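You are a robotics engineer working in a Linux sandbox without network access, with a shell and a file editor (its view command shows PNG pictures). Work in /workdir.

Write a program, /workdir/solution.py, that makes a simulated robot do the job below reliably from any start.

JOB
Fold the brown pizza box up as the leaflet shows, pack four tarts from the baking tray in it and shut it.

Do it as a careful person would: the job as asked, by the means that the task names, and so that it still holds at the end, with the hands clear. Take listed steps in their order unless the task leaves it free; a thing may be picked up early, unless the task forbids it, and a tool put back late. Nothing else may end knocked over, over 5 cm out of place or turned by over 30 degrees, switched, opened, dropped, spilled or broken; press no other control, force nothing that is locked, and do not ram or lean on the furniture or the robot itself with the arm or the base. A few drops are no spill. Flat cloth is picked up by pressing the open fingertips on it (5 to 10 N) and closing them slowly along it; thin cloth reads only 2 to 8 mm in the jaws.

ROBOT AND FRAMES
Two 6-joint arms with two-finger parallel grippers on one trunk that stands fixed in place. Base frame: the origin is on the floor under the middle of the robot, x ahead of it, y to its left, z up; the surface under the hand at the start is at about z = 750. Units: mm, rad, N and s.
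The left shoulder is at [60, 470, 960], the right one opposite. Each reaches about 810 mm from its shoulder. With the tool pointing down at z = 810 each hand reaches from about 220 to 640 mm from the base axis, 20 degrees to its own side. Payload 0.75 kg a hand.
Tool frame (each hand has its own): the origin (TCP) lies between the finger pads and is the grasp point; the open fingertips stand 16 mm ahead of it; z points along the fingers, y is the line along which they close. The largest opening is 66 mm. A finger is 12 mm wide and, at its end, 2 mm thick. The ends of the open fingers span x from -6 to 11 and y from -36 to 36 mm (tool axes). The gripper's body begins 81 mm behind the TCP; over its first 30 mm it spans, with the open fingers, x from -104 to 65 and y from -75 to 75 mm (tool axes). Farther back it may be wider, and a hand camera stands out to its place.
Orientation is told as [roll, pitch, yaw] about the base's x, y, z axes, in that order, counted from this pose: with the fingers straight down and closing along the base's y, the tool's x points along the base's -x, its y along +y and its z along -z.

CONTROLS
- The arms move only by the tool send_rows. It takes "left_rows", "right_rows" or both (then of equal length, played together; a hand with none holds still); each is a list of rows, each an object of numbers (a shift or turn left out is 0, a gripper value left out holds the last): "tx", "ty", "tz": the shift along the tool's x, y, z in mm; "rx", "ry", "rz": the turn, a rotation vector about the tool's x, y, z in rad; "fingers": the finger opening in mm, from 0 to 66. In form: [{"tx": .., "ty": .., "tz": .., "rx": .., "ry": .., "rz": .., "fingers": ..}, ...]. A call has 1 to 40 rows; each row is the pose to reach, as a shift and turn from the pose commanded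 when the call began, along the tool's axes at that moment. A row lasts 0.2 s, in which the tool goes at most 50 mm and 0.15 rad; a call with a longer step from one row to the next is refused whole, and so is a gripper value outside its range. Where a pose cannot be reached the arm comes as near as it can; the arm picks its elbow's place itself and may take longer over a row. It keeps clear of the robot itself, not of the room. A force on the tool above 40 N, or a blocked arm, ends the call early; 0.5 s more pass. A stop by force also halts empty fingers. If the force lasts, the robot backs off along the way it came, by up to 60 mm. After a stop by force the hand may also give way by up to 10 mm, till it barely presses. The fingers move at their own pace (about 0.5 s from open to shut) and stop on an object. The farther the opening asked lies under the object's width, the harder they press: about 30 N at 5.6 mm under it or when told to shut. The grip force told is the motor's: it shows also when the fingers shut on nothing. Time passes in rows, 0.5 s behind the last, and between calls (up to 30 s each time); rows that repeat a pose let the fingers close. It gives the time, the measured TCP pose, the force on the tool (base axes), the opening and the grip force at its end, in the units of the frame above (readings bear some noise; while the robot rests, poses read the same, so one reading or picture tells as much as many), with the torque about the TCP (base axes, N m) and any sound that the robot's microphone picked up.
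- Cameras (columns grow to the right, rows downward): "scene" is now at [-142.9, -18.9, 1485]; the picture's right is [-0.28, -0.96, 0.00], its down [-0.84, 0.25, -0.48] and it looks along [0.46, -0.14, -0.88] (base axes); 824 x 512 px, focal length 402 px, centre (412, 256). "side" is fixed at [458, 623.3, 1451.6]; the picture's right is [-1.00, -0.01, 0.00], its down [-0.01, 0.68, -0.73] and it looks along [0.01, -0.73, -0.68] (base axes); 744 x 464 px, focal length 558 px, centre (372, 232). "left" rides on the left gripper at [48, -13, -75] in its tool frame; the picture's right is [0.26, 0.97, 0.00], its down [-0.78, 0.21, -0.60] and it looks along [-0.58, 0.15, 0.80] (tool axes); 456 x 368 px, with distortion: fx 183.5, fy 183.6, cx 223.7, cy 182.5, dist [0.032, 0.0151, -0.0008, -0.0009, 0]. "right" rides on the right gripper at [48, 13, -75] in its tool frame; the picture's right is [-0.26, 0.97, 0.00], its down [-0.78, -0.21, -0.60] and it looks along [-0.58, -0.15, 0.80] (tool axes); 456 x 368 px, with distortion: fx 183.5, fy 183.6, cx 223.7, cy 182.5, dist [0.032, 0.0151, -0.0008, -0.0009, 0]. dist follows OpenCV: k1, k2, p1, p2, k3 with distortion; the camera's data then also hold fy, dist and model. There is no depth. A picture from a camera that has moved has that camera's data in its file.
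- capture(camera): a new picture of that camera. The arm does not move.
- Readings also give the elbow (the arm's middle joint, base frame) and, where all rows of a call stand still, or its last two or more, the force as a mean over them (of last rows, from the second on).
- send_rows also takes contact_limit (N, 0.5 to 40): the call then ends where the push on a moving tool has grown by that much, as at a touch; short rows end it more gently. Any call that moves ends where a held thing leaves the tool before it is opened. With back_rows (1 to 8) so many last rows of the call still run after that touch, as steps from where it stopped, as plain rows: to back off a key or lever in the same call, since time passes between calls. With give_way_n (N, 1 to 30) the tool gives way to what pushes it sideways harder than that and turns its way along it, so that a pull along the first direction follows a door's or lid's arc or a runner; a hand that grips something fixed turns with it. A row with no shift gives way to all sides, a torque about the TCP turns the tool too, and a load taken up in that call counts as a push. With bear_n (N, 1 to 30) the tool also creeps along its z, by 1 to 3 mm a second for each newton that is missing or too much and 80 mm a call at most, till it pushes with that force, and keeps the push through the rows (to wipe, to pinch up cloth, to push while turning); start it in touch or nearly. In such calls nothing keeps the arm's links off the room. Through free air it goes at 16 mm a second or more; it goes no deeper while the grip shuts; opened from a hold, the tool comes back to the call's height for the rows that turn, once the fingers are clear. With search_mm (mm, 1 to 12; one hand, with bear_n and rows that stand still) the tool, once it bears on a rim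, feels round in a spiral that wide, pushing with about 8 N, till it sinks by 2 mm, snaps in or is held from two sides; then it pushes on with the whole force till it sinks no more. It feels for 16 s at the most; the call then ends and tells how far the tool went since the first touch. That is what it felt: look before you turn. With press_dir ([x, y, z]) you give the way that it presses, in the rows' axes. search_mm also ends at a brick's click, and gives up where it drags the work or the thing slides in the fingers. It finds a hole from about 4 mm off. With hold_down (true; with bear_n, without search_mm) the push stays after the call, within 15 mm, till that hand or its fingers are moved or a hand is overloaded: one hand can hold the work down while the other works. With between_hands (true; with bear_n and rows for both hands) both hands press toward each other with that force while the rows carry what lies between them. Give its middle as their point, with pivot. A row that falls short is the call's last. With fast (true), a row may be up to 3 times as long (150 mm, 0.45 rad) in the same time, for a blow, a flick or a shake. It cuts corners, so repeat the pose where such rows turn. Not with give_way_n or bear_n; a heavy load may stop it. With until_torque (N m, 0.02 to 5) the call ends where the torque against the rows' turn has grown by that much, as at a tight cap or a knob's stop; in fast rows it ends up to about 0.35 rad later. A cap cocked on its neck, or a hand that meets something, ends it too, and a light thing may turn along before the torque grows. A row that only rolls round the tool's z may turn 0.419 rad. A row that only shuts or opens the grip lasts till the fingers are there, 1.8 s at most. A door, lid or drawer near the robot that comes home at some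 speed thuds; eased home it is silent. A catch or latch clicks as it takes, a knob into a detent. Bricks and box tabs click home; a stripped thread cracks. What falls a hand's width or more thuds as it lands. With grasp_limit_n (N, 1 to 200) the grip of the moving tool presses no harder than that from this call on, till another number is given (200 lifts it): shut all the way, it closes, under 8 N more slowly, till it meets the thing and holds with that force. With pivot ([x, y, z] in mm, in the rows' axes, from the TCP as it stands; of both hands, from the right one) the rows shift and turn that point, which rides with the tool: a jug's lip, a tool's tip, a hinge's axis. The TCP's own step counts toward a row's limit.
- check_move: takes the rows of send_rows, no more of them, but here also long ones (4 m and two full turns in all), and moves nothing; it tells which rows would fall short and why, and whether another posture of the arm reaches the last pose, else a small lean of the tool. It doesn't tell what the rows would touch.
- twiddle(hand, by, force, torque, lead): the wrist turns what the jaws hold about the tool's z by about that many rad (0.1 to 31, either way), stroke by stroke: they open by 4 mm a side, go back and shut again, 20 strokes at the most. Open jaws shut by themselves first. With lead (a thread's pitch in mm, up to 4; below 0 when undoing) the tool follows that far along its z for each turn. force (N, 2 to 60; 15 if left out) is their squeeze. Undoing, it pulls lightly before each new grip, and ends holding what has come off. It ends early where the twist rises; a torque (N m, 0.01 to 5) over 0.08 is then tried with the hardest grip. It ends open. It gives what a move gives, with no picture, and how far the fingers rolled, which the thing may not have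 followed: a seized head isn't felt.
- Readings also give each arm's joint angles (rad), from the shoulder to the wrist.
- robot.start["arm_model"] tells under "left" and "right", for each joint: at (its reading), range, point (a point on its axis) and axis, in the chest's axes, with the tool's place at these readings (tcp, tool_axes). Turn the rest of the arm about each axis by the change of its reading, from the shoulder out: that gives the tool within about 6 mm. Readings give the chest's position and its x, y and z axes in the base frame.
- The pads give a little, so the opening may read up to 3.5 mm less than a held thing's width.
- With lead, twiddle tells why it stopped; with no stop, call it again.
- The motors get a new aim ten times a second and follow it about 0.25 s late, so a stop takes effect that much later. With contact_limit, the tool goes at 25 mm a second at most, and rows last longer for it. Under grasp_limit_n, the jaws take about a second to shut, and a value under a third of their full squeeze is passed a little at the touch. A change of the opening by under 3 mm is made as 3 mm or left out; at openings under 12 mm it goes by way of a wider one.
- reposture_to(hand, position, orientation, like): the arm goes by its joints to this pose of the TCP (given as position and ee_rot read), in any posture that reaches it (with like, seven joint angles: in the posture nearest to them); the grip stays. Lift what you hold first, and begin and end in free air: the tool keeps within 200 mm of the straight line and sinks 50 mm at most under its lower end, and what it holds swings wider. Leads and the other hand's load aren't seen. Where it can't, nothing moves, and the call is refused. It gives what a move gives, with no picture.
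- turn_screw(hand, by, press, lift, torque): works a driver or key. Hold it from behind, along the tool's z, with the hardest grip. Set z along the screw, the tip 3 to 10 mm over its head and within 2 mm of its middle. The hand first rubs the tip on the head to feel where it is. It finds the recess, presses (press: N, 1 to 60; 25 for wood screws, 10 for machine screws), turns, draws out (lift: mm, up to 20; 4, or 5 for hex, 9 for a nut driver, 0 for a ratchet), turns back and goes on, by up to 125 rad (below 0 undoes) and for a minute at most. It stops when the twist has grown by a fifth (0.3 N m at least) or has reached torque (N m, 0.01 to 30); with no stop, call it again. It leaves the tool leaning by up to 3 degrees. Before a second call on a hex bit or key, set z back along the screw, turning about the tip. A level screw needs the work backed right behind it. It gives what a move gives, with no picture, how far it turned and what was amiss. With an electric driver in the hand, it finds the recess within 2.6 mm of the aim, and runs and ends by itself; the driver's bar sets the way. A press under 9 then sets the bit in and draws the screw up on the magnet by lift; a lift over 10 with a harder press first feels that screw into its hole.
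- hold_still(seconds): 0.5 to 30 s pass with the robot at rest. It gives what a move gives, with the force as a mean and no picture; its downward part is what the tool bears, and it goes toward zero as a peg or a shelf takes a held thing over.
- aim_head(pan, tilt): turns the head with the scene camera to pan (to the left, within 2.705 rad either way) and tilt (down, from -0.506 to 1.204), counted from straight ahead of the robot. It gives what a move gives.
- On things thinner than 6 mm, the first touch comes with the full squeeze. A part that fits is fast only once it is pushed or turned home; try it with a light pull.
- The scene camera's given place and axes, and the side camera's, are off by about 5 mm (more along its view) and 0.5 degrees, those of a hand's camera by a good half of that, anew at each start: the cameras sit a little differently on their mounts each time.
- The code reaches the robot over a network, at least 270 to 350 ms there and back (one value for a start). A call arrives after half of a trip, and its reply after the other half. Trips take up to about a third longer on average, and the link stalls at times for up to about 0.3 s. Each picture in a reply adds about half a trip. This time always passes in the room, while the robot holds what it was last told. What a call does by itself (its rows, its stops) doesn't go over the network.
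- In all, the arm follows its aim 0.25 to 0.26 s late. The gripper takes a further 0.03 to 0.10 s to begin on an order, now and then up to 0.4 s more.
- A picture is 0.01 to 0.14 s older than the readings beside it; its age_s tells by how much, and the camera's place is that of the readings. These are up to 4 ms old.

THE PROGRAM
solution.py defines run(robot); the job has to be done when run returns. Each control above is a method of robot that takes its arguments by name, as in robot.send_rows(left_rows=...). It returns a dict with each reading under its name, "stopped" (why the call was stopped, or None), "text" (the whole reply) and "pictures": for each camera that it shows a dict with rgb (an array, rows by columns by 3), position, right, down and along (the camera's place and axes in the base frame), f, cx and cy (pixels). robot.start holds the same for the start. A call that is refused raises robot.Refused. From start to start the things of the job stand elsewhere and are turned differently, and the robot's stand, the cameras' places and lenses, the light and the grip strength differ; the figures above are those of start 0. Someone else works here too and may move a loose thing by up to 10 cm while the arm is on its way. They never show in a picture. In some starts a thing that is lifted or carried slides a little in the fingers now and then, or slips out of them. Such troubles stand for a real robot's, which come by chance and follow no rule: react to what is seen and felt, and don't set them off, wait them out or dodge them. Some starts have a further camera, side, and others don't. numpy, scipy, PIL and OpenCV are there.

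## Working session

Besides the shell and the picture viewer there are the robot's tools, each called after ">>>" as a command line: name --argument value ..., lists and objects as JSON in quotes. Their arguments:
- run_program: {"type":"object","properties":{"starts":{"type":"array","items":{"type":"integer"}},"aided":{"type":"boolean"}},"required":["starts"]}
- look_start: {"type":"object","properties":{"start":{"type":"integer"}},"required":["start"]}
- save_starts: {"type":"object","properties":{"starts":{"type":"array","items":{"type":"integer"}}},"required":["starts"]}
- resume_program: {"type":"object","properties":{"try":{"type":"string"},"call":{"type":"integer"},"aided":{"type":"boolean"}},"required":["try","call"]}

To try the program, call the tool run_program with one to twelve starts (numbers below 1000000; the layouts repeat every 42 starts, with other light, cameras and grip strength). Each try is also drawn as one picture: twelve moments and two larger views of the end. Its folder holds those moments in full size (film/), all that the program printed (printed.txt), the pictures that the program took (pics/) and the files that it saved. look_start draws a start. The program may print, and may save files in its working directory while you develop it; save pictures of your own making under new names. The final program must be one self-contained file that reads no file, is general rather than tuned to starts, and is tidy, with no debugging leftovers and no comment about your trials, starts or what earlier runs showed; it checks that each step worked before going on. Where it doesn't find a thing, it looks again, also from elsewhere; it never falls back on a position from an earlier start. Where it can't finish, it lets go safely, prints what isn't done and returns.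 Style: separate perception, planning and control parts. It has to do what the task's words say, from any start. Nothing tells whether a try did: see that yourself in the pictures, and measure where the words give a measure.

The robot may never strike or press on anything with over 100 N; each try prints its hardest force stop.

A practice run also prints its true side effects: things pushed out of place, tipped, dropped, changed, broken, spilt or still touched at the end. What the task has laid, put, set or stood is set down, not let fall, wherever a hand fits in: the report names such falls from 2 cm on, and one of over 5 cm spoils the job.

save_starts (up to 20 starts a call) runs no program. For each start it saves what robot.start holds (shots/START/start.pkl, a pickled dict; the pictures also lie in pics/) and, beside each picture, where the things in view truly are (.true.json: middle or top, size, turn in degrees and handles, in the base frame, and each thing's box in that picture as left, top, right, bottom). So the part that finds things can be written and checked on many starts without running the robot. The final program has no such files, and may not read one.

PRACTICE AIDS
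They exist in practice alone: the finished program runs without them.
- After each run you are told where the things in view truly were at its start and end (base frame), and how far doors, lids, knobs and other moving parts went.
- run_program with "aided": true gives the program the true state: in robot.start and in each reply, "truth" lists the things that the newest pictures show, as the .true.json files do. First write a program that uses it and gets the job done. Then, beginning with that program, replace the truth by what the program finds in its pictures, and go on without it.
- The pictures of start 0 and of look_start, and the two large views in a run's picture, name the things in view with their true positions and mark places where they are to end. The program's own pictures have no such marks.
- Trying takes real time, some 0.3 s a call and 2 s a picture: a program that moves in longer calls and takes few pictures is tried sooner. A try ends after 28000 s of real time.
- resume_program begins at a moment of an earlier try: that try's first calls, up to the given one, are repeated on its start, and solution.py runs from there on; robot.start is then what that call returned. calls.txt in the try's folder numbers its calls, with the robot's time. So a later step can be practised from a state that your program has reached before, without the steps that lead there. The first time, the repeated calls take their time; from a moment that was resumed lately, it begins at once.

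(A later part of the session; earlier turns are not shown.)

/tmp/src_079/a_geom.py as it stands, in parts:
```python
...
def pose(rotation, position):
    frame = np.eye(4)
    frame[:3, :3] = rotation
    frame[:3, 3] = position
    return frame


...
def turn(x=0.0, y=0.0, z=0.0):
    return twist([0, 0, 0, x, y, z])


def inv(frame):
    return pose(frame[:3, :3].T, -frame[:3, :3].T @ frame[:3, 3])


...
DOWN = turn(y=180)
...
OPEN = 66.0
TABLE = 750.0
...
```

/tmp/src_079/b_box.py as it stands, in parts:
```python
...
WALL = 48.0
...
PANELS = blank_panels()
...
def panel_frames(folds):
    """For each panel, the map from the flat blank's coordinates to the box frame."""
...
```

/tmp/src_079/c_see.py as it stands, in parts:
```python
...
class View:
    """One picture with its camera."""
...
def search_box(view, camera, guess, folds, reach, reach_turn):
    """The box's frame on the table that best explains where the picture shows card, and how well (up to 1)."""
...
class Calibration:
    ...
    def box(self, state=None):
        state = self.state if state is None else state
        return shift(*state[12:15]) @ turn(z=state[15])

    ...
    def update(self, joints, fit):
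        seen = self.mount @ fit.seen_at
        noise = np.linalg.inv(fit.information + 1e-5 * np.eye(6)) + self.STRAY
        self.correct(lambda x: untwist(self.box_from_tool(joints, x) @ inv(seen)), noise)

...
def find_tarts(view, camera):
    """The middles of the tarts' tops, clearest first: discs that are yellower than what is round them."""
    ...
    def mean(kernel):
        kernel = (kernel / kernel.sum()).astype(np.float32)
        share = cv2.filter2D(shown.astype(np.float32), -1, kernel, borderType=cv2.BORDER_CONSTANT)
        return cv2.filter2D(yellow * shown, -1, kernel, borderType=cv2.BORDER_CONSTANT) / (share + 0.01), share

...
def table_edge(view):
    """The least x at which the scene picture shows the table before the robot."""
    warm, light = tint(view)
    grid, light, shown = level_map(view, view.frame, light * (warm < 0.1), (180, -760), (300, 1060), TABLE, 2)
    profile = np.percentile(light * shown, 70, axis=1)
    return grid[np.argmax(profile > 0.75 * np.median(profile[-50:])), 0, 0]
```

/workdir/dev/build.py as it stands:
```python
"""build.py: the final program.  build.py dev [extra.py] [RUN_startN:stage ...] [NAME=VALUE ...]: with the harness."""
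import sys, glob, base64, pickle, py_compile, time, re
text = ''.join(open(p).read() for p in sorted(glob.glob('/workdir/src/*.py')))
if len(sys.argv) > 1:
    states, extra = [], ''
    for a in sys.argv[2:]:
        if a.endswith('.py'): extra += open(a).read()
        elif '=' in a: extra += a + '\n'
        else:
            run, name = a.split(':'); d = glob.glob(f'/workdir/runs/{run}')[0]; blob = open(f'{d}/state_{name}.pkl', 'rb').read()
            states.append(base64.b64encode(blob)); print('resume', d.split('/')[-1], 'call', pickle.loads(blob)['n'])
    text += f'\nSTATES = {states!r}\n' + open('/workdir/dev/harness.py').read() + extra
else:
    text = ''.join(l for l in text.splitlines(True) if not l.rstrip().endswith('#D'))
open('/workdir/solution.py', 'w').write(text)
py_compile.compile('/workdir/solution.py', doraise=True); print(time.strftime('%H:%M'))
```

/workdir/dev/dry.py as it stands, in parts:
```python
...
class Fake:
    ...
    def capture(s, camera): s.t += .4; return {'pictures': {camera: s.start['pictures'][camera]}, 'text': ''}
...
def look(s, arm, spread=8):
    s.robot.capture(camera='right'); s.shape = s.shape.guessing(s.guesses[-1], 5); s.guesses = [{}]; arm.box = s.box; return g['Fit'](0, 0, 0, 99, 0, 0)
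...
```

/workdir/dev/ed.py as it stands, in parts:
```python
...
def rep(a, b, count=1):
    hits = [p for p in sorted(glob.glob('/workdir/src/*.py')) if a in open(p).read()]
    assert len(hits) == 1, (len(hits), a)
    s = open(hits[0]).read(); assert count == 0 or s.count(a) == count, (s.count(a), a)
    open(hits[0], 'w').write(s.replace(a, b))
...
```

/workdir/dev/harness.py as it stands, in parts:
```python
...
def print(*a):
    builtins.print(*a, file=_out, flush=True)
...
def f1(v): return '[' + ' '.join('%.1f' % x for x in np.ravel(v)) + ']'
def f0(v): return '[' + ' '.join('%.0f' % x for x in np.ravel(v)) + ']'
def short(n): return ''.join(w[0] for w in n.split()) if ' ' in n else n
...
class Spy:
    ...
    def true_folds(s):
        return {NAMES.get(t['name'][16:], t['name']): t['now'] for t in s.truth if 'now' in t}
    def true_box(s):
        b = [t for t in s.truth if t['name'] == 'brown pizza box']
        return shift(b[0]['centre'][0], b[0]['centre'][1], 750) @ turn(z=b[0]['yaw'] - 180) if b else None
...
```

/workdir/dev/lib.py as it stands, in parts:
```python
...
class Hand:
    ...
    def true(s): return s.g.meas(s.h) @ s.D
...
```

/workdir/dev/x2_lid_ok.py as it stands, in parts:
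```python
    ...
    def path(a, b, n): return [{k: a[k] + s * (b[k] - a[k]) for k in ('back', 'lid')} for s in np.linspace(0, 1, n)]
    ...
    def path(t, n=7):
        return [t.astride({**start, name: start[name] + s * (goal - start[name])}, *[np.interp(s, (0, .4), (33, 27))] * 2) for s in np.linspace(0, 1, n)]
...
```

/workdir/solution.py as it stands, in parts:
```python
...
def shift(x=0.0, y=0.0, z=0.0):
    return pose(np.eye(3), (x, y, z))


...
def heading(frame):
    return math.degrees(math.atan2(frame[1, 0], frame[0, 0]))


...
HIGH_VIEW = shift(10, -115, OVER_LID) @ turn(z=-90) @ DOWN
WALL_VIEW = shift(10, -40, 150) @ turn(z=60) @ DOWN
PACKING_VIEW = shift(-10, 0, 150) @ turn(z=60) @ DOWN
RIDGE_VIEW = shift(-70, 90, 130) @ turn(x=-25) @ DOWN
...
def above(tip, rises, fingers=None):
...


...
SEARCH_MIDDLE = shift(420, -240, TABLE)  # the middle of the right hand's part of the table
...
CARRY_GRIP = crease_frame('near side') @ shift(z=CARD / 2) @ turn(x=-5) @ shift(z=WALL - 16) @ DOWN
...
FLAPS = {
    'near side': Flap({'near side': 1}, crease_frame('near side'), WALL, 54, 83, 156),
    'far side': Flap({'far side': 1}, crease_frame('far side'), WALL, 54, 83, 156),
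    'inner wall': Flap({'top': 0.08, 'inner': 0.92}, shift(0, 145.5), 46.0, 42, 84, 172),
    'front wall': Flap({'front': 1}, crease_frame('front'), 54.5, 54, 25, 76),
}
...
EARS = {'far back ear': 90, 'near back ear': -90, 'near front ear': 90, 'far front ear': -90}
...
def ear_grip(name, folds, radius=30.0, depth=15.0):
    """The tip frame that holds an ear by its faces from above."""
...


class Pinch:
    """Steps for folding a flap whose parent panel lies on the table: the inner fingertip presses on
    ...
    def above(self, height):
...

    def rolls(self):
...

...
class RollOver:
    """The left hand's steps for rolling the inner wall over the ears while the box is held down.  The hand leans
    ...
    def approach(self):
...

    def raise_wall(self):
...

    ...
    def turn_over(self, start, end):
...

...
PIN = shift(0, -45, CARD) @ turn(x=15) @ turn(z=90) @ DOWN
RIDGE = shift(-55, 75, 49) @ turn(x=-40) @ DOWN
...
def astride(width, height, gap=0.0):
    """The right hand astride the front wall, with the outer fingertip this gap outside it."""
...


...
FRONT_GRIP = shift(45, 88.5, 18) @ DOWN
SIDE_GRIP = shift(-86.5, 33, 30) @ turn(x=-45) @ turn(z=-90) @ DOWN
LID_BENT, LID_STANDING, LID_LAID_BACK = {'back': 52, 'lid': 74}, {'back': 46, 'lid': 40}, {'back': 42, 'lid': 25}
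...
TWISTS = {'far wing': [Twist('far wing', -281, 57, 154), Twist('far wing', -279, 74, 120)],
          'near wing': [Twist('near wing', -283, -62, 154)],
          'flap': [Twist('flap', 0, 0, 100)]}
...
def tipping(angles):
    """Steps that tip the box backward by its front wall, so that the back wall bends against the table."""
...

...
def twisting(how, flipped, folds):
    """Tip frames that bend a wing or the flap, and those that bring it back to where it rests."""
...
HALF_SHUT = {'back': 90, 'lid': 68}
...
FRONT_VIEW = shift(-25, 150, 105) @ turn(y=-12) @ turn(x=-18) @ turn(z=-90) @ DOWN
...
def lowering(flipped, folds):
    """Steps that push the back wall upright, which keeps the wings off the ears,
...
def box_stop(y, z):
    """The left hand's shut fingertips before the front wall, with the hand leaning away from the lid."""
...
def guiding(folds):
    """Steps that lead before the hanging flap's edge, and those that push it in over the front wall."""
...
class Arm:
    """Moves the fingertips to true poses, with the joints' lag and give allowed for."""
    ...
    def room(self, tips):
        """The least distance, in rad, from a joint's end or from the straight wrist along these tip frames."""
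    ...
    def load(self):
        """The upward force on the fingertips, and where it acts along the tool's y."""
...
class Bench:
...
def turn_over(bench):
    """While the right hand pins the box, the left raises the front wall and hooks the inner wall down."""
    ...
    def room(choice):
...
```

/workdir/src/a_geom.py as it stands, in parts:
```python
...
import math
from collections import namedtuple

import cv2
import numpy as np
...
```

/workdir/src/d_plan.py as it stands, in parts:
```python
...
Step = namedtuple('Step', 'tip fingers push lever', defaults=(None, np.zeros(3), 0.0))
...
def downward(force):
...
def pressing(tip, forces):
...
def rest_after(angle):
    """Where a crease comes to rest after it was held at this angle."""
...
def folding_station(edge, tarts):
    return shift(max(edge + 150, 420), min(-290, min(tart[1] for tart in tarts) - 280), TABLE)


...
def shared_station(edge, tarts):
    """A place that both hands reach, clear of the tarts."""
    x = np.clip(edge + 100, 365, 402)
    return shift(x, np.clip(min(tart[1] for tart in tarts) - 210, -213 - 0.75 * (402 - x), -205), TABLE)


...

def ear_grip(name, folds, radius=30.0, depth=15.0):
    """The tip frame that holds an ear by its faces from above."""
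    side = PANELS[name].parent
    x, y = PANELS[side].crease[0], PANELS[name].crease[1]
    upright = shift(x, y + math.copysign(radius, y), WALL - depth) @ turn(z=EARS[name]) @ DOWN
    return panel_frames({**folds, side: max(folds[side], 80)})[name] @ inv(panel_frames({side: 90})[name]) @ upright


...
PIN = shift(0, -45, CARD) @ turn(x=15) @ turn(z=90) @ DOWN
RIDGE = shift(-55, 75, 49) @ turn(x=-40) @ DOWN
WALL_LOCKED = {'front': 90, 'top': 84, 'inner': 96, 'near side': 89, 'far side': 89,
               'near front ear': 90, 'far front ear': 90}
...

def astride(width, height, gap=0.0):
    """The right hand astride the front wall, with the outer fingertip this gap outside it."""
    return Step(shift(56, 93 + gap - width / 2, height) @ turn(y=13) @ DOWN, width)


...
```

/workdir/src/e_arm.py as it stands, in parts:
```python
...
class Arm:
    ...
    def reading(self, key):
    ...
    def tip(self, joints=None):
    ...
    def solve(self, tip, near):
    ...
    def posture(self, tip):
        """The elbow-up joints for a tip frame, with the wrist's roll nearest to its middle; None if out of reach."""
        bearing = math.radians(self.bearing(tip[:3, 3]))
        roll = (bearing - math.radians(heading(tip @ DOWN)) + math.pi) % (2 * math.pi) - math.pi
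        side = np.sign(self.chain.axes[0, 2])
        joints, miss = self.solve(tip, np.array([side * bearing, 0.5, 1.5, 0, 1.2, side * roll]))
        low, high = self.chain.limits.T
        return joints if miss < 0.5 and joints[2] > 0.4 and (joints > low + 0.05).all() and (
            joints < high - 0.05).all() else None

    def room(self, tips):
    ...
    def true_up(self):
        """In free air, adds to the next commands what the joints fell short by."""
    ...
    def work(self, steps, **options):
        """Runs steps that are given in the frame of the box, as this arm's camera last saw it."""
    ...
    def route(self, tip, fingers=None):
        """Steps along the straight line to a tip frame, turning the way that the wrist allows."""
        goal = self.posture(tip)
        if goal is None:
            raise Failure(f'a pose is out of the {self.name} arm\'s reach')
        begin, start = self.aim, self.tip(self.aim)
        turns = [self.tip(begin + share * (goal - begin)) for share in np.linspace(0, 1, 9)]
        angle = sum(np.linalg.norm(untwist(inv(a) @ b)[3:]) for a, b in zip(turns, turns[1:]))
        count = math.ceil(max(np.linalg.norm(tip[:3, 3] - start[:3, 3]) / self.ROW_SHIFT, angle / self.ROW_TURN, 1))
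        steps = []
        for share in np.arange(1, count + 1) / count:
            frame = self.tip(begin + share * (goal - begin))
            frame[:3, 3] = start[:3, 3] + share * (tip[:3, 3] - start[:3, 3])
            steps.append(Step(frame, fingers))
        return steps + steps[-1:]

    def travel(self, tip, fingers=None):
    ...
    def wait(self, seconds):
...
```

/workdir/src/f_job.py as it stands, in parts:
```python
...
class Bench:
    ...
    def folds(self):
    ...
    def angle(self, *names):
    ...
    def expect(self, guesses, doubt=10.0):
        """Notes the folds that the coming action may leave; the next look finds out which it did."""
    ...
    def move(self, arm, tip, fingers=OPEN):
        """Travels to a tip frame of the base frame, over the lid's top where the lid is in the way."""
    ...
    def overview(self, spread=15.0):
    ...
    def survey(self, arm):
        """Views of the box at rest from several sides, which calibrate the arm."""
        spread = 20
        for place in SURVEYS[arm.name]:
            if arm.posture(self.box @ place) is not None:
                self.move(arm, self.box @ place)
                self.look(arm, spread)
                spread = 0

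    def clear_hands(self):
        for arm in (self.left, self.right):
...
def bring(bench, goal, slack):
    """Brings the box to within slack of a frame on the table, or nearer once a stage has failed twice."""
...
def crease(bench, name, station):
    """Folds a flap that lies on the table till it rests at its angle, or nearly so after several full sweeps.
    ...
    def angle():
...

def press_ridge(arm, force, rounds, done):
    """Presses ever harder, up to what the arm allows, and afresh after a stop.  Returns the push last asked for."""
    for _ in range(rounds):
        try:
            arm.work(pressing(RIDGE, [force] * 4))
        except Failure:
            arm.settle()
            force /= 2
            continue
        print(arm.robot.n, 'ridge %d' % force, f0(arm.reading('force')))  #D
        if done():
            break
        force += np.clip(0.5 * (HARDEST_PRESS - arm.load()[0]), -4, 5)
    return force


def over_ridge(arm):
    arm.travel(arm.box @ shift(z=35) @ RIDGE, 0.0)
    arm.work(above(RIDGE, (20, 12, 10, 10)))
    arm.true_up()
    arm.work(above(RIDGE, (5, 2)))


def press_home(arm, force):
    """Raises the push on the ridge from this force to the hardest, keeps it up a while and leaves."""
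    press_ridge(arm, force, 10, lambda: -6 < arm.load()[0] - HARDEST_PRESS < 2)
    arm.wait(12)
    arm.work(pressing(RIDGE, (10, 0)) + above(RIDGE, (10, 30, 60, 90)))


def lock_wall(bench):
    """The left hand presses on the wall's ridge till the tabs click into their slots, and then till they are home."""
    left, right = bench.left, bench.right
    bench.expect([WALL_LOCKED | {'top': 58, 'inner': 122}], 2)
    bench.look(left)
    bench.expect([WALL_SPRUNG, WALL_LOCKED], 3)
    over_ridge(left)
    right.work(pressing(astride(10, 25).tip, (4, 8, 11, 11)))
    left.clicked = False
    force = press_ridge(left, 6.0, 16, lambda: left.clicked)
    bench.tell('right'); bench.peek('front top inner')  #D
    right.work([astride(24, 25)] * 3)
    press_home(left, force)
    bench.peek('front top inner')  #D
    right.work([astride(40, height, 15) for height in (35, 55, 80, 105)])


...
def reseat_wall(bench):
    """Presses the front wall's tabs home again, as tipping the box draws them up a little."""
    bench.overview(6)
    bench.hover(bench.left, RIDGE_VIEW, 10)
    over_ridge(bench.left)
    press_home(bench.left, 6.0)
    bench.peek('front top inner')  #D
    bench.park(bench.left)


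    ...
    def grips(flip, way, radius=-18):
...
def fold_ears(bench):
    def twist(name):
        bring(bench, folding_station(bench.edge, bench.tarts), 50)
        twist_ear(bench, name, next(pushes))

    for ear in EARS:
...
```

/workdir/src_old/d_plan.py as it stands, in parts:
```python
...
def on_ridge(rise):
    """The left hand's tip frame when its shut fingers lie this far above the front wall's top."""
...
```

```bash
cd /workdir && cat src/b_box.py; sed -n '/^def table_edge/,/^$/p;/^class View/,/def /p' src/c_see.py; python3 - <<'E'
import json,glob,numpy as np
from PIL import Image
g={}; exec(open('/workdir/solution.py').read(),g); globals().update(g)
for s in range(20,32):
    p=sorted(x for x in glob.glob(f'runs/079_start{s}/pics/*_scene.png') if '000_' not in x)[0]
    d=json.load(open(p[:-3]+'json')); d['rgb']=np.array(Image.open(p).convert('RGB'))
    v=View(d); box,sc=search_box(v,v.frame,SEARCH_MIDDLE,{},200,49)
    T=[t for t in find_tarts(v,v.frame)]
    print(s,'edge %.0f'%table_edge(v),'box',box[:2,3].round(),round(heading(box)),'score %.2f'%sc,'tarts',len(T),'min y %.0f'%min(t[1] for t in T),'mean',np.mean(T,0)[:2].round())
E
```

```text
# ==========================================================================
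# The box: panels of the flat blank, each hinged to its parent
# ==========================================================================

CARD = 2.8
WALL = 48.0
SIDES = {'near': -1, 'far': 1}
Panel = namedtuple('Panel', 'parent crease axis outline')


def mirrored(outline):
    return [(-x, y) for x, y in outline[::-1]]


def blank_panels():
    def across(parent, crease, way, half):
        return Panel(parent, (0, crease), (way, 0), half + mirrored(half))

    panels = {
        'floor': across(None, 0, 1, [(86.5, -91.5), (86.5, 91.5)]),
        'front': across('floor', 91.5, 1, [(86.5, 91.5), (86.5, 139.5)]),
        'top': across('front', 139.5, 1, [(82.5, 139.5), (82.5, 146.4)]),
        'inner': across('top', 146.4, 1, [(82.5, 146.4), (82.5, 191.5), (64, 191.5),
                                          (62, 194), (31, 194), (29, 191.5)]),
        'back': across('floor', -91.5, -1, [(86.5, -139.5), (86.5, -91.5)]),
        'lid': across('back', -139.5, -1, [(82, -312), (82, -139.5)]),
        'flap': across('lid', -312, -1, [(66, -350), (77, -312)]),
    }
    for name, sign in SIDES.items():
        place = list if sign > 0 else mirrored
        side = name + ' side'
        panels[side] = Panel('floor', (86.5 * sign, 0), (0, -sign), place(
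            [(86.5, -88), (134.5, -88), (134.5, 88), (86.5, 88)]))
        panels[name + ' front ear'] = Panel(side, (0, 88), (1, 0), place(
            [(89.5, 88), (133, 88), (133, 128), (120, 146.5), (89.5, 146.5)]))
        panels[name + ' back ear'] = Panel(side, (0, -88), (-1, 0), place(
            [(89.5, -142), (120, -142), (133, -124), (133, -88), (89.5, -88)]))
        panels[name + ' wing'] = Panel('lid', (82 * sign, 0), (0, -sign), place(
            [(82, -303), (121, -291), (121, -187), (109, -168), (95, -153), (82, -147)]))
    return panels


PANELS = blank_panels()
SLOTS = [[(x - 18, 82), (x - 18, 87), (x + 18, 87), (x + 18, 82)] for x in (47, -47)]


def panel_frames(folds):
    """For each panel, the map from the flat blank's coordinates to the box frame."""
    frames = {None: np.eye(4)}
    for name, panel in PANELS.items():
        hinge = np.array([*panel.crease, CARD / 2])
        rotation = turn(*np.multiply(panel.axis, folds.get(name, 0.0)))[:3, :3]
        frames[name] = frames[panel.parent] @ pose(rotation, hinge - rotation @ hinge)
    del frames[None]
    return frames


def edge_samples(gap=5.0):
    """Rows of panel number, place and direction along all edges of the blank."""
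    rows = []
    for number, (name, panel) in enumerate(PANELS.items()):
        for outline in [panel.outline] + (SLOTS if name == 'floor' else []):
            corners = np.array(outline, float)
            for a, b in zip(corners, np.roll(corners, -1, 0)):
                count = int(np.linalg.norm(b - a) / gap + 0.1)
                rows += [(number, *(a + (i + 0.5) / count * (b - a)), *unit(b - a)) for i in range(count)]
    return np.array(rows)


EDGES = edge_samples()


def ray_hits(frames, eye, points):
    """Per panel and point, where the ray through the point meets the panel: 1 at the point, inf if never."""
    hits = np.full((len(PANELS), len(points)), np.inf)
    for number, (name, panel) in enumerate(PANELS.items()):
        back = inv(frames[name])
        start = apply(back, eye)
        way = apply(back, points) - start
        with np.errstate(all='ignore'):
            share = (CARD / 2 - start[2]) / way[:, 2]
            spot = start + share[:, None] * way
        met = (share > 0) & inside(panel.outline, spot)
        for slot in SLOTS if name == 'floor' else []:
            met &= ~inside(slot, spot)
        hits[number, met] = share[met]
    return hits
class View:
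    """One picture with its camera."""

    def __init__(self, picture):
def table_edge(view):
    """The least x at which the scene picture shows the table before the robot."""
    warm, light = tint(view)
    grid, light, shown = level_map(view, view.frame, light * (warm < 0.1), (180, -760), (300, 1060), TABLE, 2)
    profile = np.percentile(light * shown, 70, axis=1)
    return grid[np.argmax(profile > 0.75 * np.median(profile[-50:])), 0, 0]
20 edge 226 box [ 410. -208.] -26 score 0.77 tarts 4 min y 86 mean [386. 142.]
21 edge 212 box [ 298. -146.] 11 score 0.66 tarts 4 min y 150 mean [397. 195.]
22 edge 210 box [ 322. -258.] -21 score 0.62 tarts 4 min y 124 mean [324. 182.]
23 edge 268 box [ 438. -292.] 17 score 0.85 tarts 4 min y 16 mean [432.  72.]
24 edge 272 box [ 472. -240.] 26 score 0.87 tarts 4 min y 80 mean [509. 139.]
25 edge 340 box [ 536. -282.] -2 score 0.87 tarts 4 min y 16 mean [516.  73.]
26 edge 218 box [ 350. -212.] 5 score 0.81 tarts 4 min y 128 mean [339. 182.]
27 edge 220 box [ 388. -190.] -19 score 0.79 tarts 4 min y 76 mean [430. 134.]
28 edge 218 box [ 350. -268.] 12 score 0.80 tarts 4 min y -6 mean [496.  48.]
29 edge 224 box [ 448. -226.] -5 score 0.87 tarts 4 min y 36 mean [392.  91.]
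30 edge 302 box [ 466. -318.] 5 score 0.87 tarts 4 min y -60 mean [442.  -5.]
31 edge 222 box [ 410. -260.] -19 score 0.79 tarts 4 min y 12 mean [289.  56.]
```

View /workdir/runs/079_start25/film.png

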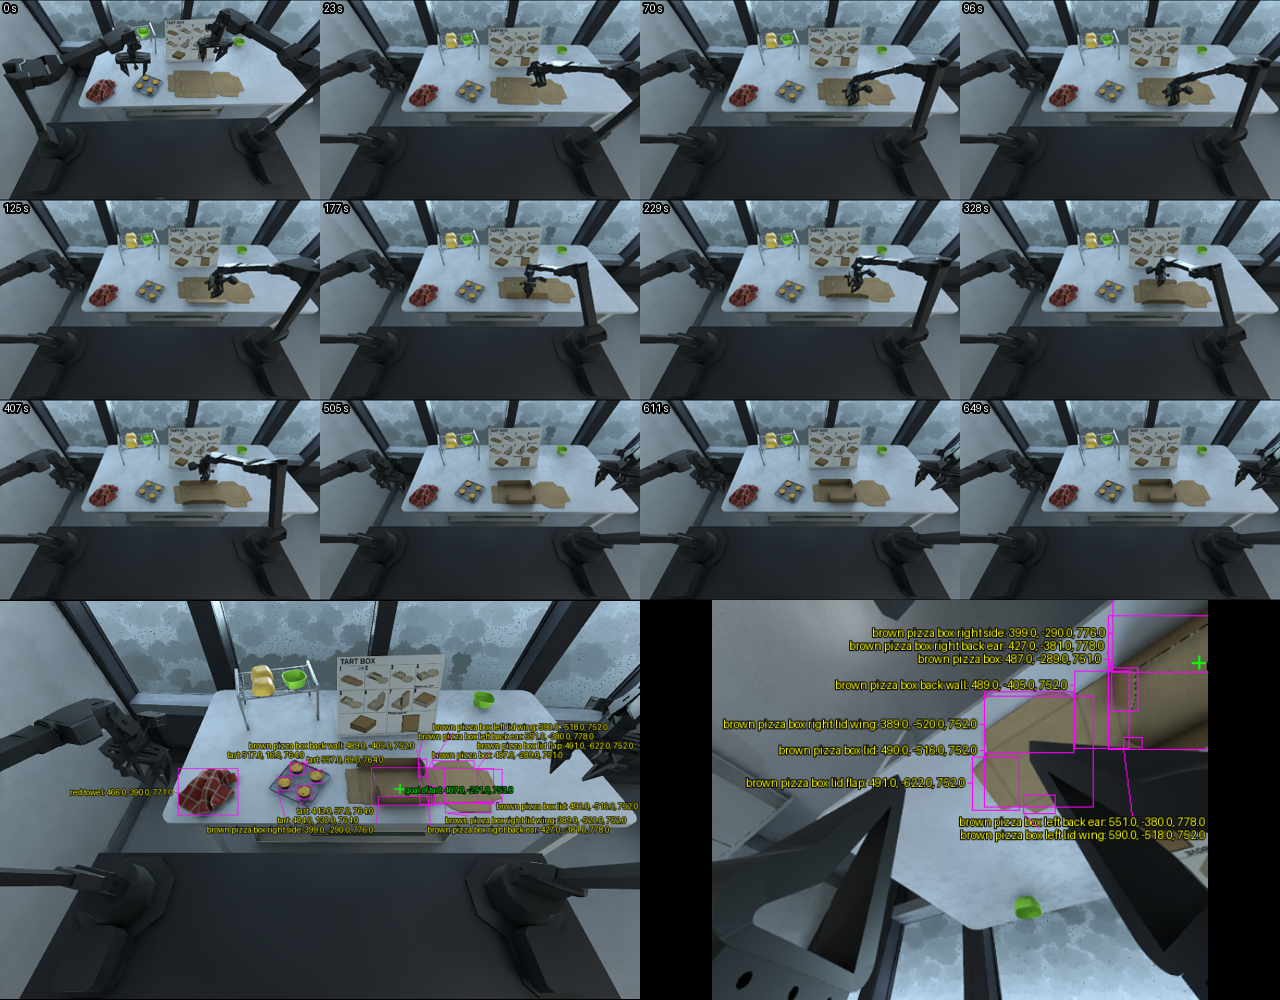

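```bash
cd /workdir && cat > /tmp/reach.py <<'E'
import pickle,numpy as np
g={}; exec(open('/workdir/solution.py').read(),g); globals().update(g)
st=pickle.load(open('shots/0/start.pkl','rb'))
class R: start=st
Rr,L=Arm(R,'right'),Arm(R,'left')
ro=RollOver({'front':27,'top':5,'inner':80})
near,push=guiding(HALF_SHUT|{'flap':45})
LS=LID_STANDING
ops={'L roll':(L,[[s.tip for s in ro.approach()+ro.raise_wall()[::4]+ro.turn_over(0,1)]]),
'L ridge':(L,[[shift(z=90)@RIDGE,RIDGE]]),'L ridge-20':(L,[[shift(35,0,90)@RIDGE,shift(35)@RIDGE]]),'L rview':(L,[[RIDGE_VIEW]]),
'L side':(L,[[shift(0,40,70)@SIDE_GRIP@shift(z=-40),SIDE_GRIP]]),'L stop':(L,[[box_stop(160,100).tip,box_stop(93,32).tip]]),
'L front':(L,[[FRONT_VIEW]]),'L fence':(L,[[s.tip for s in near+push]]),
'R pin':(Rr,[[shift(z=80)@PIN,PIN]]),'R wview':(Rr,[[WALL_VIEW]]),'R astr':(Rr,[[astride(56,105,23).tip,astride(10,25).tip]]),
'R tip':(Rr,[[shift(z=70)@FRONT_GRIP]+[s.tip for s in tipping(np.linspace(0,96,9))]]),'R high':(Rr,[[HIGH_VIEW]]),'R pview':(Rr,[[PACKING_VIEW]]),
'R carry':(Rr,[[shift(z=70)@CARRY_GRIP,CARRY_GRIP]]),
'R low':(Rr,[[s.tip for s in lowering(f,LS)][::4] for f in (0,1)])}
for n in TWISTS:
    ops['R '+n]=(Rr,[[o[0]@shift(z=-45)]+o[::3]+o[-1:] for how in TWISTS[n][:1] for f in (0,1) for o in [twisting(how,f,LS)[0]]])
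print('%-10s'%'',' '.join('%7s'%k[:7] for k in ops))
for x,y in [(365,-240),(402,-205),(402,-213),(420,-205),(420,-190),(440,-205),(440,-190),(440,-170),(460,-170)]:
    b=shift(x,y,750)
    print('%-10s'%f'{x},{y}',' '.join('%7.2f'%max(a.room([b@t for t in w]) for w in ws) for a,ws in ops.values()))
for x,y in [(420,-290),(445,-290),(465,-321),(485,-321),(490,-360),(510,-360)]:
    b=shift(x,y,750); F={'near side':85,'far side':85}
    print(x,y,[round(Rr.room([b@shift(z=45)@ear_grip(n,F)]+[b@ear_grip(n,F|{n:a}) for a in range(0,151,15)]),2) for n in EARS],
      [round(max(Rr.room([b@Pinch(FLAPS[n],f,0).above(70)]+[b@t for t in Pinch(FLAPS[n],f,0).rolls()]) for f in (0,1)),2) for n in FLAPS])
E
python3 /tmp/reach.py
```

```text
            L roll L ridge L ridge L rview  L side  L stop L front L fence   R pin R wview  R astr   R tip  R high R pview R carry   R low R far w R near   R flap
365,-240      0.14    0.25    0.18    0.26    0.14    0.21    0.41    0.13    0.37    0.96    0.42    0.39    0.69    0.97    0.44    0.61    -inf    0.44    0.30
402,-205      0.22    0.30    0.22    0.35    0.21    0.25    0.47    0.23    0.45    0.93    0.22    0.40    0.66    0.91    0.52    0.61    -inf    0.55    0.23
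402,-213      0.18    0.27    0.19    0.31    0.18    0.22    0.44    0.19    0.45    0.94    0.24    0.42    0.66    0.92    0.51    0.62    -inf    0.55    0.24
420,-205      0.17    0.26    0.17    0.30    0.17    0.20    0.43    0.18    0.49    0.88    0.14    0.35    0.64    0.86    0.54    0.63    -inf    0.52    0.22
420,-190      0.24    0.31    0.23    0.37    0.23    0.25    0.48    0.25    0.49    0.86    -inf    0.32    0.64    0.83    0.56    0.61    -inf    0.51    0.19
440,-205      0.10    0.21    0.10    0.22    0.13    0.14    0.38    0.11    0.53    0.83    -inf    0.29    0.62    0.81    0.56    0.66    -inf    0.49    0.22
440,-190      0.18    0.27    0.17    0.31    0.19    0.20    0.44    0.20    0.53    0.80    -inf    0.25    0.61    0.78    0.59    0.64    -inf    0.48    0.19
440,-170      0.26    0.33    0.24    0.40    0.25    0.26    0.50    0.29    0.54    0.77    -inf    0.18    0.60    0.74    0.62    0.62    -inf    0.46    0.15
460,-170      0.21    0.28    0.18    0.34    0.21    0.21    0.45    0.23    0.58    0.71    -inf    0.08    0.57    0.69    0.64    0.63    -inf    0.42    0.14
420 -290 [np.float64(0.59), np.float64(0.34), np.float64(0.52), np.float64(0.33)] [np.float64(0.42), np.float64(0.15), np.float64(0.47), np.float64(0.49)]
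445 -290 [np.float64(0.52), np.float64(0.37), np.float64(0.55), np.float64(0.23)] [np.float64(0.39), np.float64(0.14), np.float64(0.41), np.float64(0.5)]
465 -321 [np.float64(0.47), np.float64(0.39), np.float64(0.54), np.float64(0.21)] [np.float64(0.36), np.float64(0.09), np.float64(0.43), np.float64(0.5)]
485 -321 [np.float64(0.4), np.float64(0.42), np.float64(0.58), np.float64(0.09)] [np.float64(0.31), np.float64(0.09), np.float64(0.38), np.float64(0.45)]
490 -360 [np.float64(0.39), np.float64(0.43), np.float64(0.54), np.float64(0.18)] [np.float64(0.32), np.float64(0.04), np.float64(0.43), np.float64(0.49)]
510 -360 [np.float64(0.31), np.float64(0.46), np.float64(0.58), -inf] [np.float64(0.26), np.float64(0.03), np.float64(0.38), np.float64(0.44)]
```

```bash
cd /workdir && cat >> /tmp/reach.py <<'E'
print()
for F in (LS,{'back':42,'lid':34},{'back':50,'lid':44}):
  for x,y in [(365,-240),(380,-230),(402,-205),(402,-213),(420,-205),(420,-230),(440,-205)]:
    b=shift(x,y,750)
    print(F,x,y,[round(float(Rr.room([b@t for t in [o[0]@shift(z=-45)]+o[::3]+o[-1:]])),2) for how in TWISTS['far wing'] for f in (0,1) for o in [twisting(how,f,F)[0]]])
E
python3 /tmp/reach.py | tail -21; for s in 18; do ls -d runs/*_start$s; done; grep -h "stage 6" -A14 runs/073_start18/out.txt | cut -c1-170
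```

```text
{'back': 46, 'lid': 40} 365 -240 [-inf, -inf, -1.67, 0.43]
{'back': 46, 'lid': 40} 380 -230 [-inf, -inf, -1.67, 0.39]
{'back': 46, 'lid': 40} 402 -205 [-inf, -inf, -1.65, 0.29]
{'back': 46, 'lid': 40} 402 -213 [-inf, -inf, -1.66, 0.3]
{'back': 46, 'lid': 40} 420 -205 [-inf, -inf, -1.67, 0.19]
{'back': 46, 'lid': 40} 420 -230 [-inf, -inf, -1.72, 0.21]
{'back': 46, 'lid': 40} 440 -205 [-inf, -inf, -inf, -inf]
{'back': 42, 'lid': 34} 365 -240 [-inf, -inf, -inf, 0.47]
{'back': 42, 'lid': 34} 380 -230 [-inf, -inf, -inf, 0.44]
{'back': 42, 'lid': 34} 402 -205 [-inf, -inf, -inf, 0.38]
{'back': 42, 'lid': 34} 402 -213 [-inf, -inf, -inf, 0.38]
{'back': 42, 'lid': 34} 420 -205 [-inf, -inf, -inf, 0.3]
{'back': 42, 'lid': 34} 420 -230 [-inf, -inf, -inf, 0.3]
{'back': 42, 'lid': 34} 440 -205 [-inf, -inf, -inf, 0.16]
{'back': 50, 'lid': 44} 365 -240 [-inf, -inf, -1.53, 0.37]
{'back': 50, 'lid': 44} 380 -230 [-inf, -inf, -1.54, 0.31]
{'back': 50, 'lid': 44} 402 -205 [-inf, -inf, -1.54, 0.17]
{'back': 50, 'lid': 44} 402 -213 [-inf, -inf, -1.55, 0.19]
{'back': 50, 'lid': 44} 420 -205 [-inf, -inf, -inf, -inf]
{'back': 50, 'lid': 44} 420 -230 [-inf, -inf, -1.6, -inf]
{'back': 50, 'lid': 44} 440 -205 [-inf, -inf, -inf, -inf]
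runs/054_start18
runs/055_start18
runs/056_start18
runs/073_start18
== stage 6 folding the lid call 580 t1308
582 lookL 266/19 s0 [388 -199 -0] z-1 T[391 -197 -1] nbe=77(88)
584 lookL 250/10 s1 [386 -199 -0] z-0 T[391 -197 -1] nbe=76(88)
586 held tip [-89 33 30] err [-2 -0 -0] F [-2 5 2] w2 g31
589 lookR 130/13 s0 [388 -200 -0] z1 T[388 -197 0] nbe=77(88)
592 lookR 241/18 s1 [389 -201 -0] z2 T[388 -197 0] nbe=77(88)
594 bent tip [-1 -29 166] err [-1 2 2] F [-1 -2 2] w2 g17
595 peek [389 -197 0] lid=76 nbe=88
599 lookR 132/14 s0 [389 -201 -0] z1 T[389 -197 0] back=48(44) lid=37(41) nbe=77(88)
602 lookR 145/6 s0 [390 -201 -0] z1 T[389 -198 0] nbe=77(88)
605 twisted tip [68 -114 179] err [-0 -1 1] F [4 2 1] w2 g20
606 peek [388 -198 0] fw=117 flap=0 lid=42 nbe=88 top=86
611 lookR 126/13 s0 [387 -202 -0] z1 T[388 -199 0] nbe=77(88) fw=69(?)
614 lookR 128/21 s0 [386 -202 -1] z1 T[388 -199 0] nbe=77(88)
617 twisted tip [60 -132 181] err [3 -3 3] F [4 2 0] w2 g20
```

```bash
cd /workdir && grep -l "would meet" runs/07*/out.txt; for r in 073_start18 078_start42 078_start45; do echo $r; sed -n '/== stage 4/,/== stage 6/p' runs/$r/out.txt | grep -E "look|peek|TROUBLE|stage" | sed -E 's/ [a-z]+=[-0-9()?]+//g' | cut -c1-70 | paste - - | head -20; done; python3 - <<'E'
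import json,glob
d=json.load(open(glob.glob('/workdir/shots/18/pics/*scene.true.json')[0])); print(d.keys()); print({t['name'] for t in d['things']})
E
```

```text
runs/073_start19/out.txt
runs/074_start1/out.txt
073_start18
== stage 4 rolling the front wall over call 470 t1090	474 lookR 112/41 s0 [480 -317 3] z1 T[481 -317 3]
478 lookR 145/17 s0 [404 -208 1] z1 T[402 -208 1]	480 lookL 261/8 s3 [401 -217 2] z-1 T[402 -208 1]
482 lookL 220/17 s15 [389 -215 -0] z1 T[402 -208 1]	484 lookL 202/5 s3 [391 -215 1] z1 T[402 -208 1]
486 lookL 256/11 s1 [391 -214 0] z1 T[402 -208 1]	488 lookR 105/18 s3 [404 -208 0] z1 T[402 -208 1]
493 lookL 228/4 s2 [396 -212 1] z0 T[402 -208 1]	496 peek [402 -208 1]
500 peek [403 -210 1]	504 peek [403 -210 1]
509 peek [402 -208 1]	515 lookR 110/16 s2 [404 -204 1] z1 T[399 -202 0]
522 peek [399 -202 0]	529 peek [398 -202 -1]
533 peek [400 -199 2]	534 lookL 198/19 s2 [395 -201 2] z0 T[400 -199 2]
546 peek [397 -200 0]	550 peek [396 -198 0]
556 lookR 171/19 s0 [398 -198 -0] z1 T[396 -198 0]	== stage 5 raising the back wall call 556 t1235
558 lookR 64/5 s0 [398 -199 0] z1 T[396 -198 0]	561 peek [397 -317 0]
566 lookR 126/7 s0 [395 -201 -0] z1 T[395 -198 0]	569 lookR 70/7 s0 [397 -198 -0] z1 T[395 -198 0]
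572 peek [393 -306 0]	577 lookR 120/13 s0 [392 -200 -1] z1 T[391 -197 -1]
580 lookR 105/8 s0 [393 -196 -1] z1 T[391 -197 -1]	== stage 6 folding the lid call 580 t1308
078_start42
== stage 4 rolling the front wall over call 376 t918	380 lookR 105/15 s1 [430 -327 2] z1 T[424 -318 3] 
384 lookR 160/17 s0 [382 -211 0] z0 T[373 -202 0]	386 lookL 234/7 s1 [380 -208 1] z-0 T[373 -202 0] 
388 lookL 247/25 s10 [371 -205 -2] z1 T[373 -202 0] 	390 lookL 199/14 s3 [372 -205 -1] z1 T[373 -202 0] 
392 lookL 248/15 s9 [376 -203 -0] z1 T[373 -202 0] 	394 lookR 101/7 s1 [382 -210 0] z-0 T[373 -202 0] 
398 lookL 225/15 s2 [376 -203 0] z1 T[373 -202 0] 	401 peek [373 -202 0]
405 peek [373 -203 1]	408 peek [373 -203 1]
410 peek [373 -203 1]	413 lookR 108/12 s1 [382 -209 0] z0 T[372 -201 0]
417 peek [371 -197 0]	422 peek [369 -198 -1]
426 peek [370 -198 1]	427 lookL 226/12 s4 [376 -200 0] z1 T[370 -198 1]
440 peek [369 -198 0]	444 peek [367 -197 -1]
449 lookR 176/14 s1 [375 -207 -2] z0 T[367 -198 -1]	== stage 5 raising the back wall call 449 t1048
451 lookR 64/8 s0 [376 -206 -2] z0 T[367 -198 -1]	454 peek [367 -318 -1]
459 lookR 146/4 s0 [375 -208 -1] z0 T[366 -199 -1]	462 lookR 103/5 s0 [375 -207 -1] z-0 T[366 -199 -1] 
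== stage 6 folding the lid call 462 t1088	
078_start45
== stage 4 rolling the front wall over call 379 t885	383 lookR 126/7 s0 [425 -327 4] z0 T[420 -329 4]
387 lookR 162/16 s1 [375 -203 0] z0 T[371 -205 0]	389 lookL 235/6 s1 [376 -206 0] z-0 T[371 -205 0]
391 lookL 234/23 s3 [371 -206 -1] z1 T[371 -205 0]	393 lookL 190/6 s2 [370 -206 -1] z0 T[371 -205 0]
395 lookL 243/8 s3 [371 -206 -0] z0 T[371 -205 0]	397 lookR 96/17 s1 [375 -204 0] z0 T[371 -205 0]
401 lookL 185/21 s0 [372 -206 -0] z0 T[371 -205 0]	404 peek [371 -205 0]
408 peek [371 -206 0]	410 peek [371 -206 0]
412 peek [371 -206 0]	415 lookR 109/9 s0 [374 -203 1] z1 T[371 -205 0]
419 peek [370 -202 1]	424 peek [368 -201 0]
428 peek [369 -198 1]	429 lookL 216/17 s1 [372 -200 1] z1 T[369 -198 1]
453 peek [367 -197 0]	457 peek [367 -197 0]
462 lookR 187/14 s3 [371 -193 1] z-1 T[368 -195 0]	464 lookL 228/8 s1 [371 -197 -0] z1 T[368 -195 0]
466 lookL 220/11 s1 [370 -196 -0] z0 T[368 -195 0] 	468 lookL 194/4 s1 [370 -197 0] z1 T[368 -195 0] 
470 lookL 229/9 s0 [370 -196 -0] z-0 T[368 -195 0] 	472 lookR 114/10 s1 [371 -196 1] z0 T[368 -195 0] 
476 lookL 186/21 s2 [370 -195 -0] z-1 T[369 -194 0] 	479 peek [369 -194 0]
483 peek [370 -196 1]	489 peek [370 -195 1]
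491 peek [370 -195 1]	494 lookR 114/5 s1 [373 -194 1] z0 T[369 -196 0]
498 peek [367 -198 0]	500 peek [370 -196 1]
504 peek [368 -191 2]	505 lookL 223/22 s1 [371 -193 2] z1 T[368 -191 2]
521 peek [366 -191 1]	525 peek [365 -190 0]
530 lookR 172/11 s1 [368 -187 1] z-0 T[365 -190 0]	== stage 5 raising the back wall call 530 t1146
dict_keys(['time_s', 'things'])
{'brown pizza box left side', 'brown pizza box inside', 'brown pizza box left front ear', 'brown pizza box', 'brown pizza box inner wall', 'brown pizza box right side', 'brown pizza box front wall', 'tart', 'brown pizza box right back ear', 'brown pizza box wall top', 'brown pizza box back wall', 'brown pizza box right front ear', 'red towel'}
```

```bash
cd /workdir && cat dev/ed.py && python3 - <<'E'
import sys; sys.path.insert(0,'dev')
from ed import *
rep("""    return shift(max(edge + 150, 420), min(-290, min(tart[1] for tart in tarts) - 280), TABLE)
""","""    x = np.clip(edge + 150, 420, 465)
    return shift(x, min(-290 - 0.7 * (x - 420), min(tart[1] for tart in tarts) - 280), TABLE)
""")
rep("""    x = np.clip(edge + 100, 365, 402)
    return shift(x, np.clip(min(tart[1] for tart in tarts) - 210, -213 - 0.75 * (402 - x), -205), TABLE)
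""","""    x = np.clip(edge + 100, 365, np.clip(edge + 75, 402, 412))
    return shift(x, np.clip(min(tart[1] for tart in tarts) - 210, -213 - 0.75 * (402 - x), -205), TABLE)
""")
rep('''def ear_grip(name, folds, radius=30.0, depth=15.0):
    """The tip frame that holds an ear by its faces from above."""
    side = PANELS[name].parent
    x, y = PANELS[side].crease[0], PANELS[name].crease[1]
    upright = shift(x, y + math.copysign(radius, y), WALL - depth) @ turn(z=EARS[name]) @ DOWN
    return panel_frames({**folds, side: max(folds[side], 80)})[name] @ inv(panel_frames({side: 90})[name]) @ upright
''','''def ear_grip(name, folds, tilt=0.0, radius=30.0, depth=15.0):
    """The tip frame that holds an ear by its faces from above.  A tilt presses the box's other end on the table."""
    side = PANELS[name].parent
    x, y = PANELS[side].crease[0], PANELS[name].crease[1]
    upright = shift(x, y + math.copysign(radius, y), WALL - depth) @ turn(z=EARS[name]) @ DOWN
    grip = panel_frames({**folds, side: max(folds[side], 80)})[name] @ inv(panel_frames({side: 90})[name]) @ upright
    return shift(0, y) @ turn(x=math.copysign(tilt, y)) @ shift(0, -y) @ grip
''')
rep("""RIDGE = shift(-55, 75, 49) @ turn(x=-40) @ DOWN
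""","")
rep('''def astride(width, height, gap=0.0):''','''def on_ridge(box, edge, farthest):
    """The left hand's tip frame on the front wall's ridge, over the table so that the box does not tip."""
    return shift(np.clip(edge + 15 - box[0, 3], -55, farthest), 75, 49) @ turn(x=-40) @ DOWN


def astride(width, height, gap=0.0):''')
rep('''def press_ridge(arm, force, rounds, done):''','''def press_ridge(arm, ridge, force, rounds, done):''')
rep("pressing(RIDGE, [force] * 4)","pressing(ridge, [force] * 4)")
rep('''def over_ridge(arm):
    arm.travel(arm.box @ shift(z=35) @ RIDGE, 0.0)
    arm.work(above(RIDGE, (20, 12, 10, 10)))
    arm.true_up()
    arm.work(above(RIDGE, (5, 2)))
''','''def over_ridge(arm, ridge):
    arm.travel(arm.box @ shift(z=35) @ ridge, 0.0)
    arm.work(above(ridge, (20, 12, 10, 10)))
    arm.true_up()
    arm.work(above(ridge, (5, 2)))
''')
rep("def press_home(arm, force):","def press_home(arm, ridge, force):")
rep("press_ridge(arm, force, 10,","press_ridge(arm, ridge, force, 10,")
rep("pressing(RIDGE, (10, 0)) + above(RIDGE, (10, 30, 60, 90))","pressing(ridge, (10, 0)) + above(ridge, (10, 30, 60, 90))")
rep("""    over_ridge(left)
""","""    ridge = on_ridge(bench.box, bench.edge, -45)
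    over_ridge(left, ridge)
""")
rep("press_ridge(left, 6.0, 16,","press_ridge(left, ridge, 6.0, 16,")
rep("press_home(left, force)","press_home(left, ridge, force)")
rep("""    over_ridge(bench.left)
    press_home(bench.left, 6.0)
""","""    ridge = on_ridge(bench.box, bench.edge + 10, -10)
    over_ridge(bench.left, ridge)
    press_home(bench.left, ridge, 6.0)
""")
rep("""        return joints if miss < 0.5 and joints[2] > 0.4 and (joints > low + 0.05).all() and (
            joints < high - 0.05).all() else None
""","""        within = (joints > low + 0.05).all() and (joints < high - 0.05).all()
        return joints if miss < 0.5 and within and 0.4 < joints[2] < 2.7 else None
""")
rep("""        steps = []
        for share in np.arange(1, count + 1) / count:
            frame = self.tip(begin + share * (goal - begin))
            frame[:3, 3] = start[:3, 3] + share * (tip[:3, 3] - start[:3, 3])
            steps.append(Step(frame, fingers))
""","""        steps, (low, high) = [], self.chain.limits.T
        for share in np.arange(1, count + 1) / count:
            joints = begin + share * (goal - begin)
            frame = pose(self.tip(joints)[:3, :3], start[:3, 3] + share * (tip[:3, 3] - start[:3, 3]))
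            steps.append(Step(self.tip(np.clip(self.solve(frame, joints)[0], low + 0.05, high - 0.05)), fingers))
""")
rep("""            if arm.posture(self.box @ place) is not None:
                self.move(arm, self.box @ place)
                self.look(arm, spread)
                spread = 0
""","""            if arm.posture(self.box @ place) is not None:
                with suppress(Cramped):
                    self.move(arm, self.box @ place)
                    self.look(arm, spread)
                    spread = 0
""")
rep("from collections import namedtuple\n","from collections import namedtuple\nfrom contextlib import suppress\n")
rep("""        bring(bench, folding_station(bench.edge, bench.tarts), 50)
        twist_ear(bench, name, next(pushes))
""","""        grips = [bench.box @ ear_grip(name, bench.folds | {name: angle}) for angle in range(0, 151, 30)]
        reached = bench.right.room([shift(z=45) @ grips[0]] + grips) > 0.15
        bring(bench, folding_station(bench.edge, bench.tarts), 50 if reached else 15)
        twist_ear(bench, name, next(pushes))
""")
E
cat > dev/y1.py <<'E'
VARIANTS = [(0, 0, 4), (2.5, 2.5, 2), (5, 5, 2), (1.5, 4, 4)]
def twist_ear(bench, name, push, goal=150.0):
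    k = (int(bench.robot.start['left_position'][0] * 10) + list(EARS).index(name)) % 4
    t0, t1, push = VARIANTS[k]
    def grip(angle, on=0):
        return ear_grip(name, {**bench.folds, name: angle}, on * np.interp(angle, (start, start + 15, goal), (0, t0, t1)))
    arm, start, rest = bench.right, bench.angle(name), rest_after(goal)
    bench.move(arm, arm.box @ shift(z=45) @ grip(start), 44.0)
    bench.expect({name: angle} for angle in (start, 45, rest))
    h0 = heading(bench.robot.true_box())
    arm.work(above(grip(start), (20, 5, 0, 0)) + [Step(grip(start), 0.0)], grasp_limit_n=20)
    slips = []
    for part in np.array_split(np.linspace(start, goal, 20)[1:], 3):
        arm.work([Step(grip(angle, 1), None, downward(push)) for angle in part])
        bench.robot.capture(camera='scene'); slips.append(heading(bench.robot.true_box()) - h0)
    tf = bench.robot.true_folds(); z = [t['centre'][2] for t in bench.robot.truth if t['name'] == 'brown pizza box']
    print('EAR', short(name), 'v%d' % k, 'from %.0f' % start, 'slips', f0(slips), 'ear', '%.0f' % tf.get(name, -99), 'side', '%.0f' % tf.get(PANELS[name].parent, -99), 'z', f1(z), 'F', f0(arm.reading('force')), 'w%.1f' % arm.reading('width'))
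    arm.wait(4)
    held, before = arm.reading('width') > 1, bench.box
    arm.work([Step(grip(angle)) for angle in np.linspace(goal, rest, 8)[1:]] + [Step(grip(rest), 24.0)] * 2
             + above(grip(rest), (10,)) + above(grip(rest), (30, 55), OPEN))
    if held:
        bench.expect([{name: angle} for angle in ((start, rest - 3) if start < 40 else (rest - 3,))], 2)
    bench.overview()
    slip = abs(heading(inv(before) @ bench.box))
    if slip > 8 and bench.angle(name) > start + 10:
        bench.expect([{name: max(rest_after(goal - slip) - 3, start)}], 2)
        bench.overview(2)
E
python3 dev/build.py dev PEEK=False MAX_TROUBLES=6 && for s in 18 3 7; do python3 dev/dry.py $s & done; wait
```

```text
import glob
def rep(a, b, count=1):
    hits = [p for p in sorted(glob.glob('/workdir/src/*.py')) if a in open(p).read()]
    assert len(hits) == 1, (len(hits), a)
    s = open(hits[0]).read(); assert count == 0 or s.count(a) == count, (s.count(a), a)
    open(hits[0], 'w').write(s.replace(a, b))
def between(a, b, new):
    hits = [p for p in sorted(glob.glob('/workdir/src/*.py')) if a in open(p).read()]
    assert len(hits) == 1, (len(hits), a)
    s = open(hits[0]).read(); i = s.index(a); j = s.index(b, i + 1) if b else len(s)
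    open(hits[0], 'w').write(s[:i] + new + s[j:])
07:43
3 sim time 1208
7 sim time 1164
18 sim time 1217
```

```bash
cd /workdir && python3 dev/build.py dev dev/y1.py PEEK=False MAX_TROUBLES=6 LAST=2 && python3 dev/dry.py 3 v | grep -E "EAR|sim|Trace|Error"
```

```text
07:43
3 EAR fbe v0 from 0 slips [0 0 0] ear -99 side -99 z [751.0 751.0 751.0 751.0] F [-0 0 0] w0.0
3 EAR nbe v1 from 0 slips [0 0 0] ear 0 side 0 z [751.0 751.0 751.0 751.0] F [-0 0 0] w0.0
3 EAR nfe v2 from 0 slips [0 0 0] ear -0 side 0 z [751.0 751.0 751.0 751.0] F [-0 0 0] w0.0
3 EAR ffe v3 from 0 slips [0 0 0] ear -99 side -99 z [751.0 751.0 751.0 751.0] F [-0 0 0] w0.0
3 sim time 394
```

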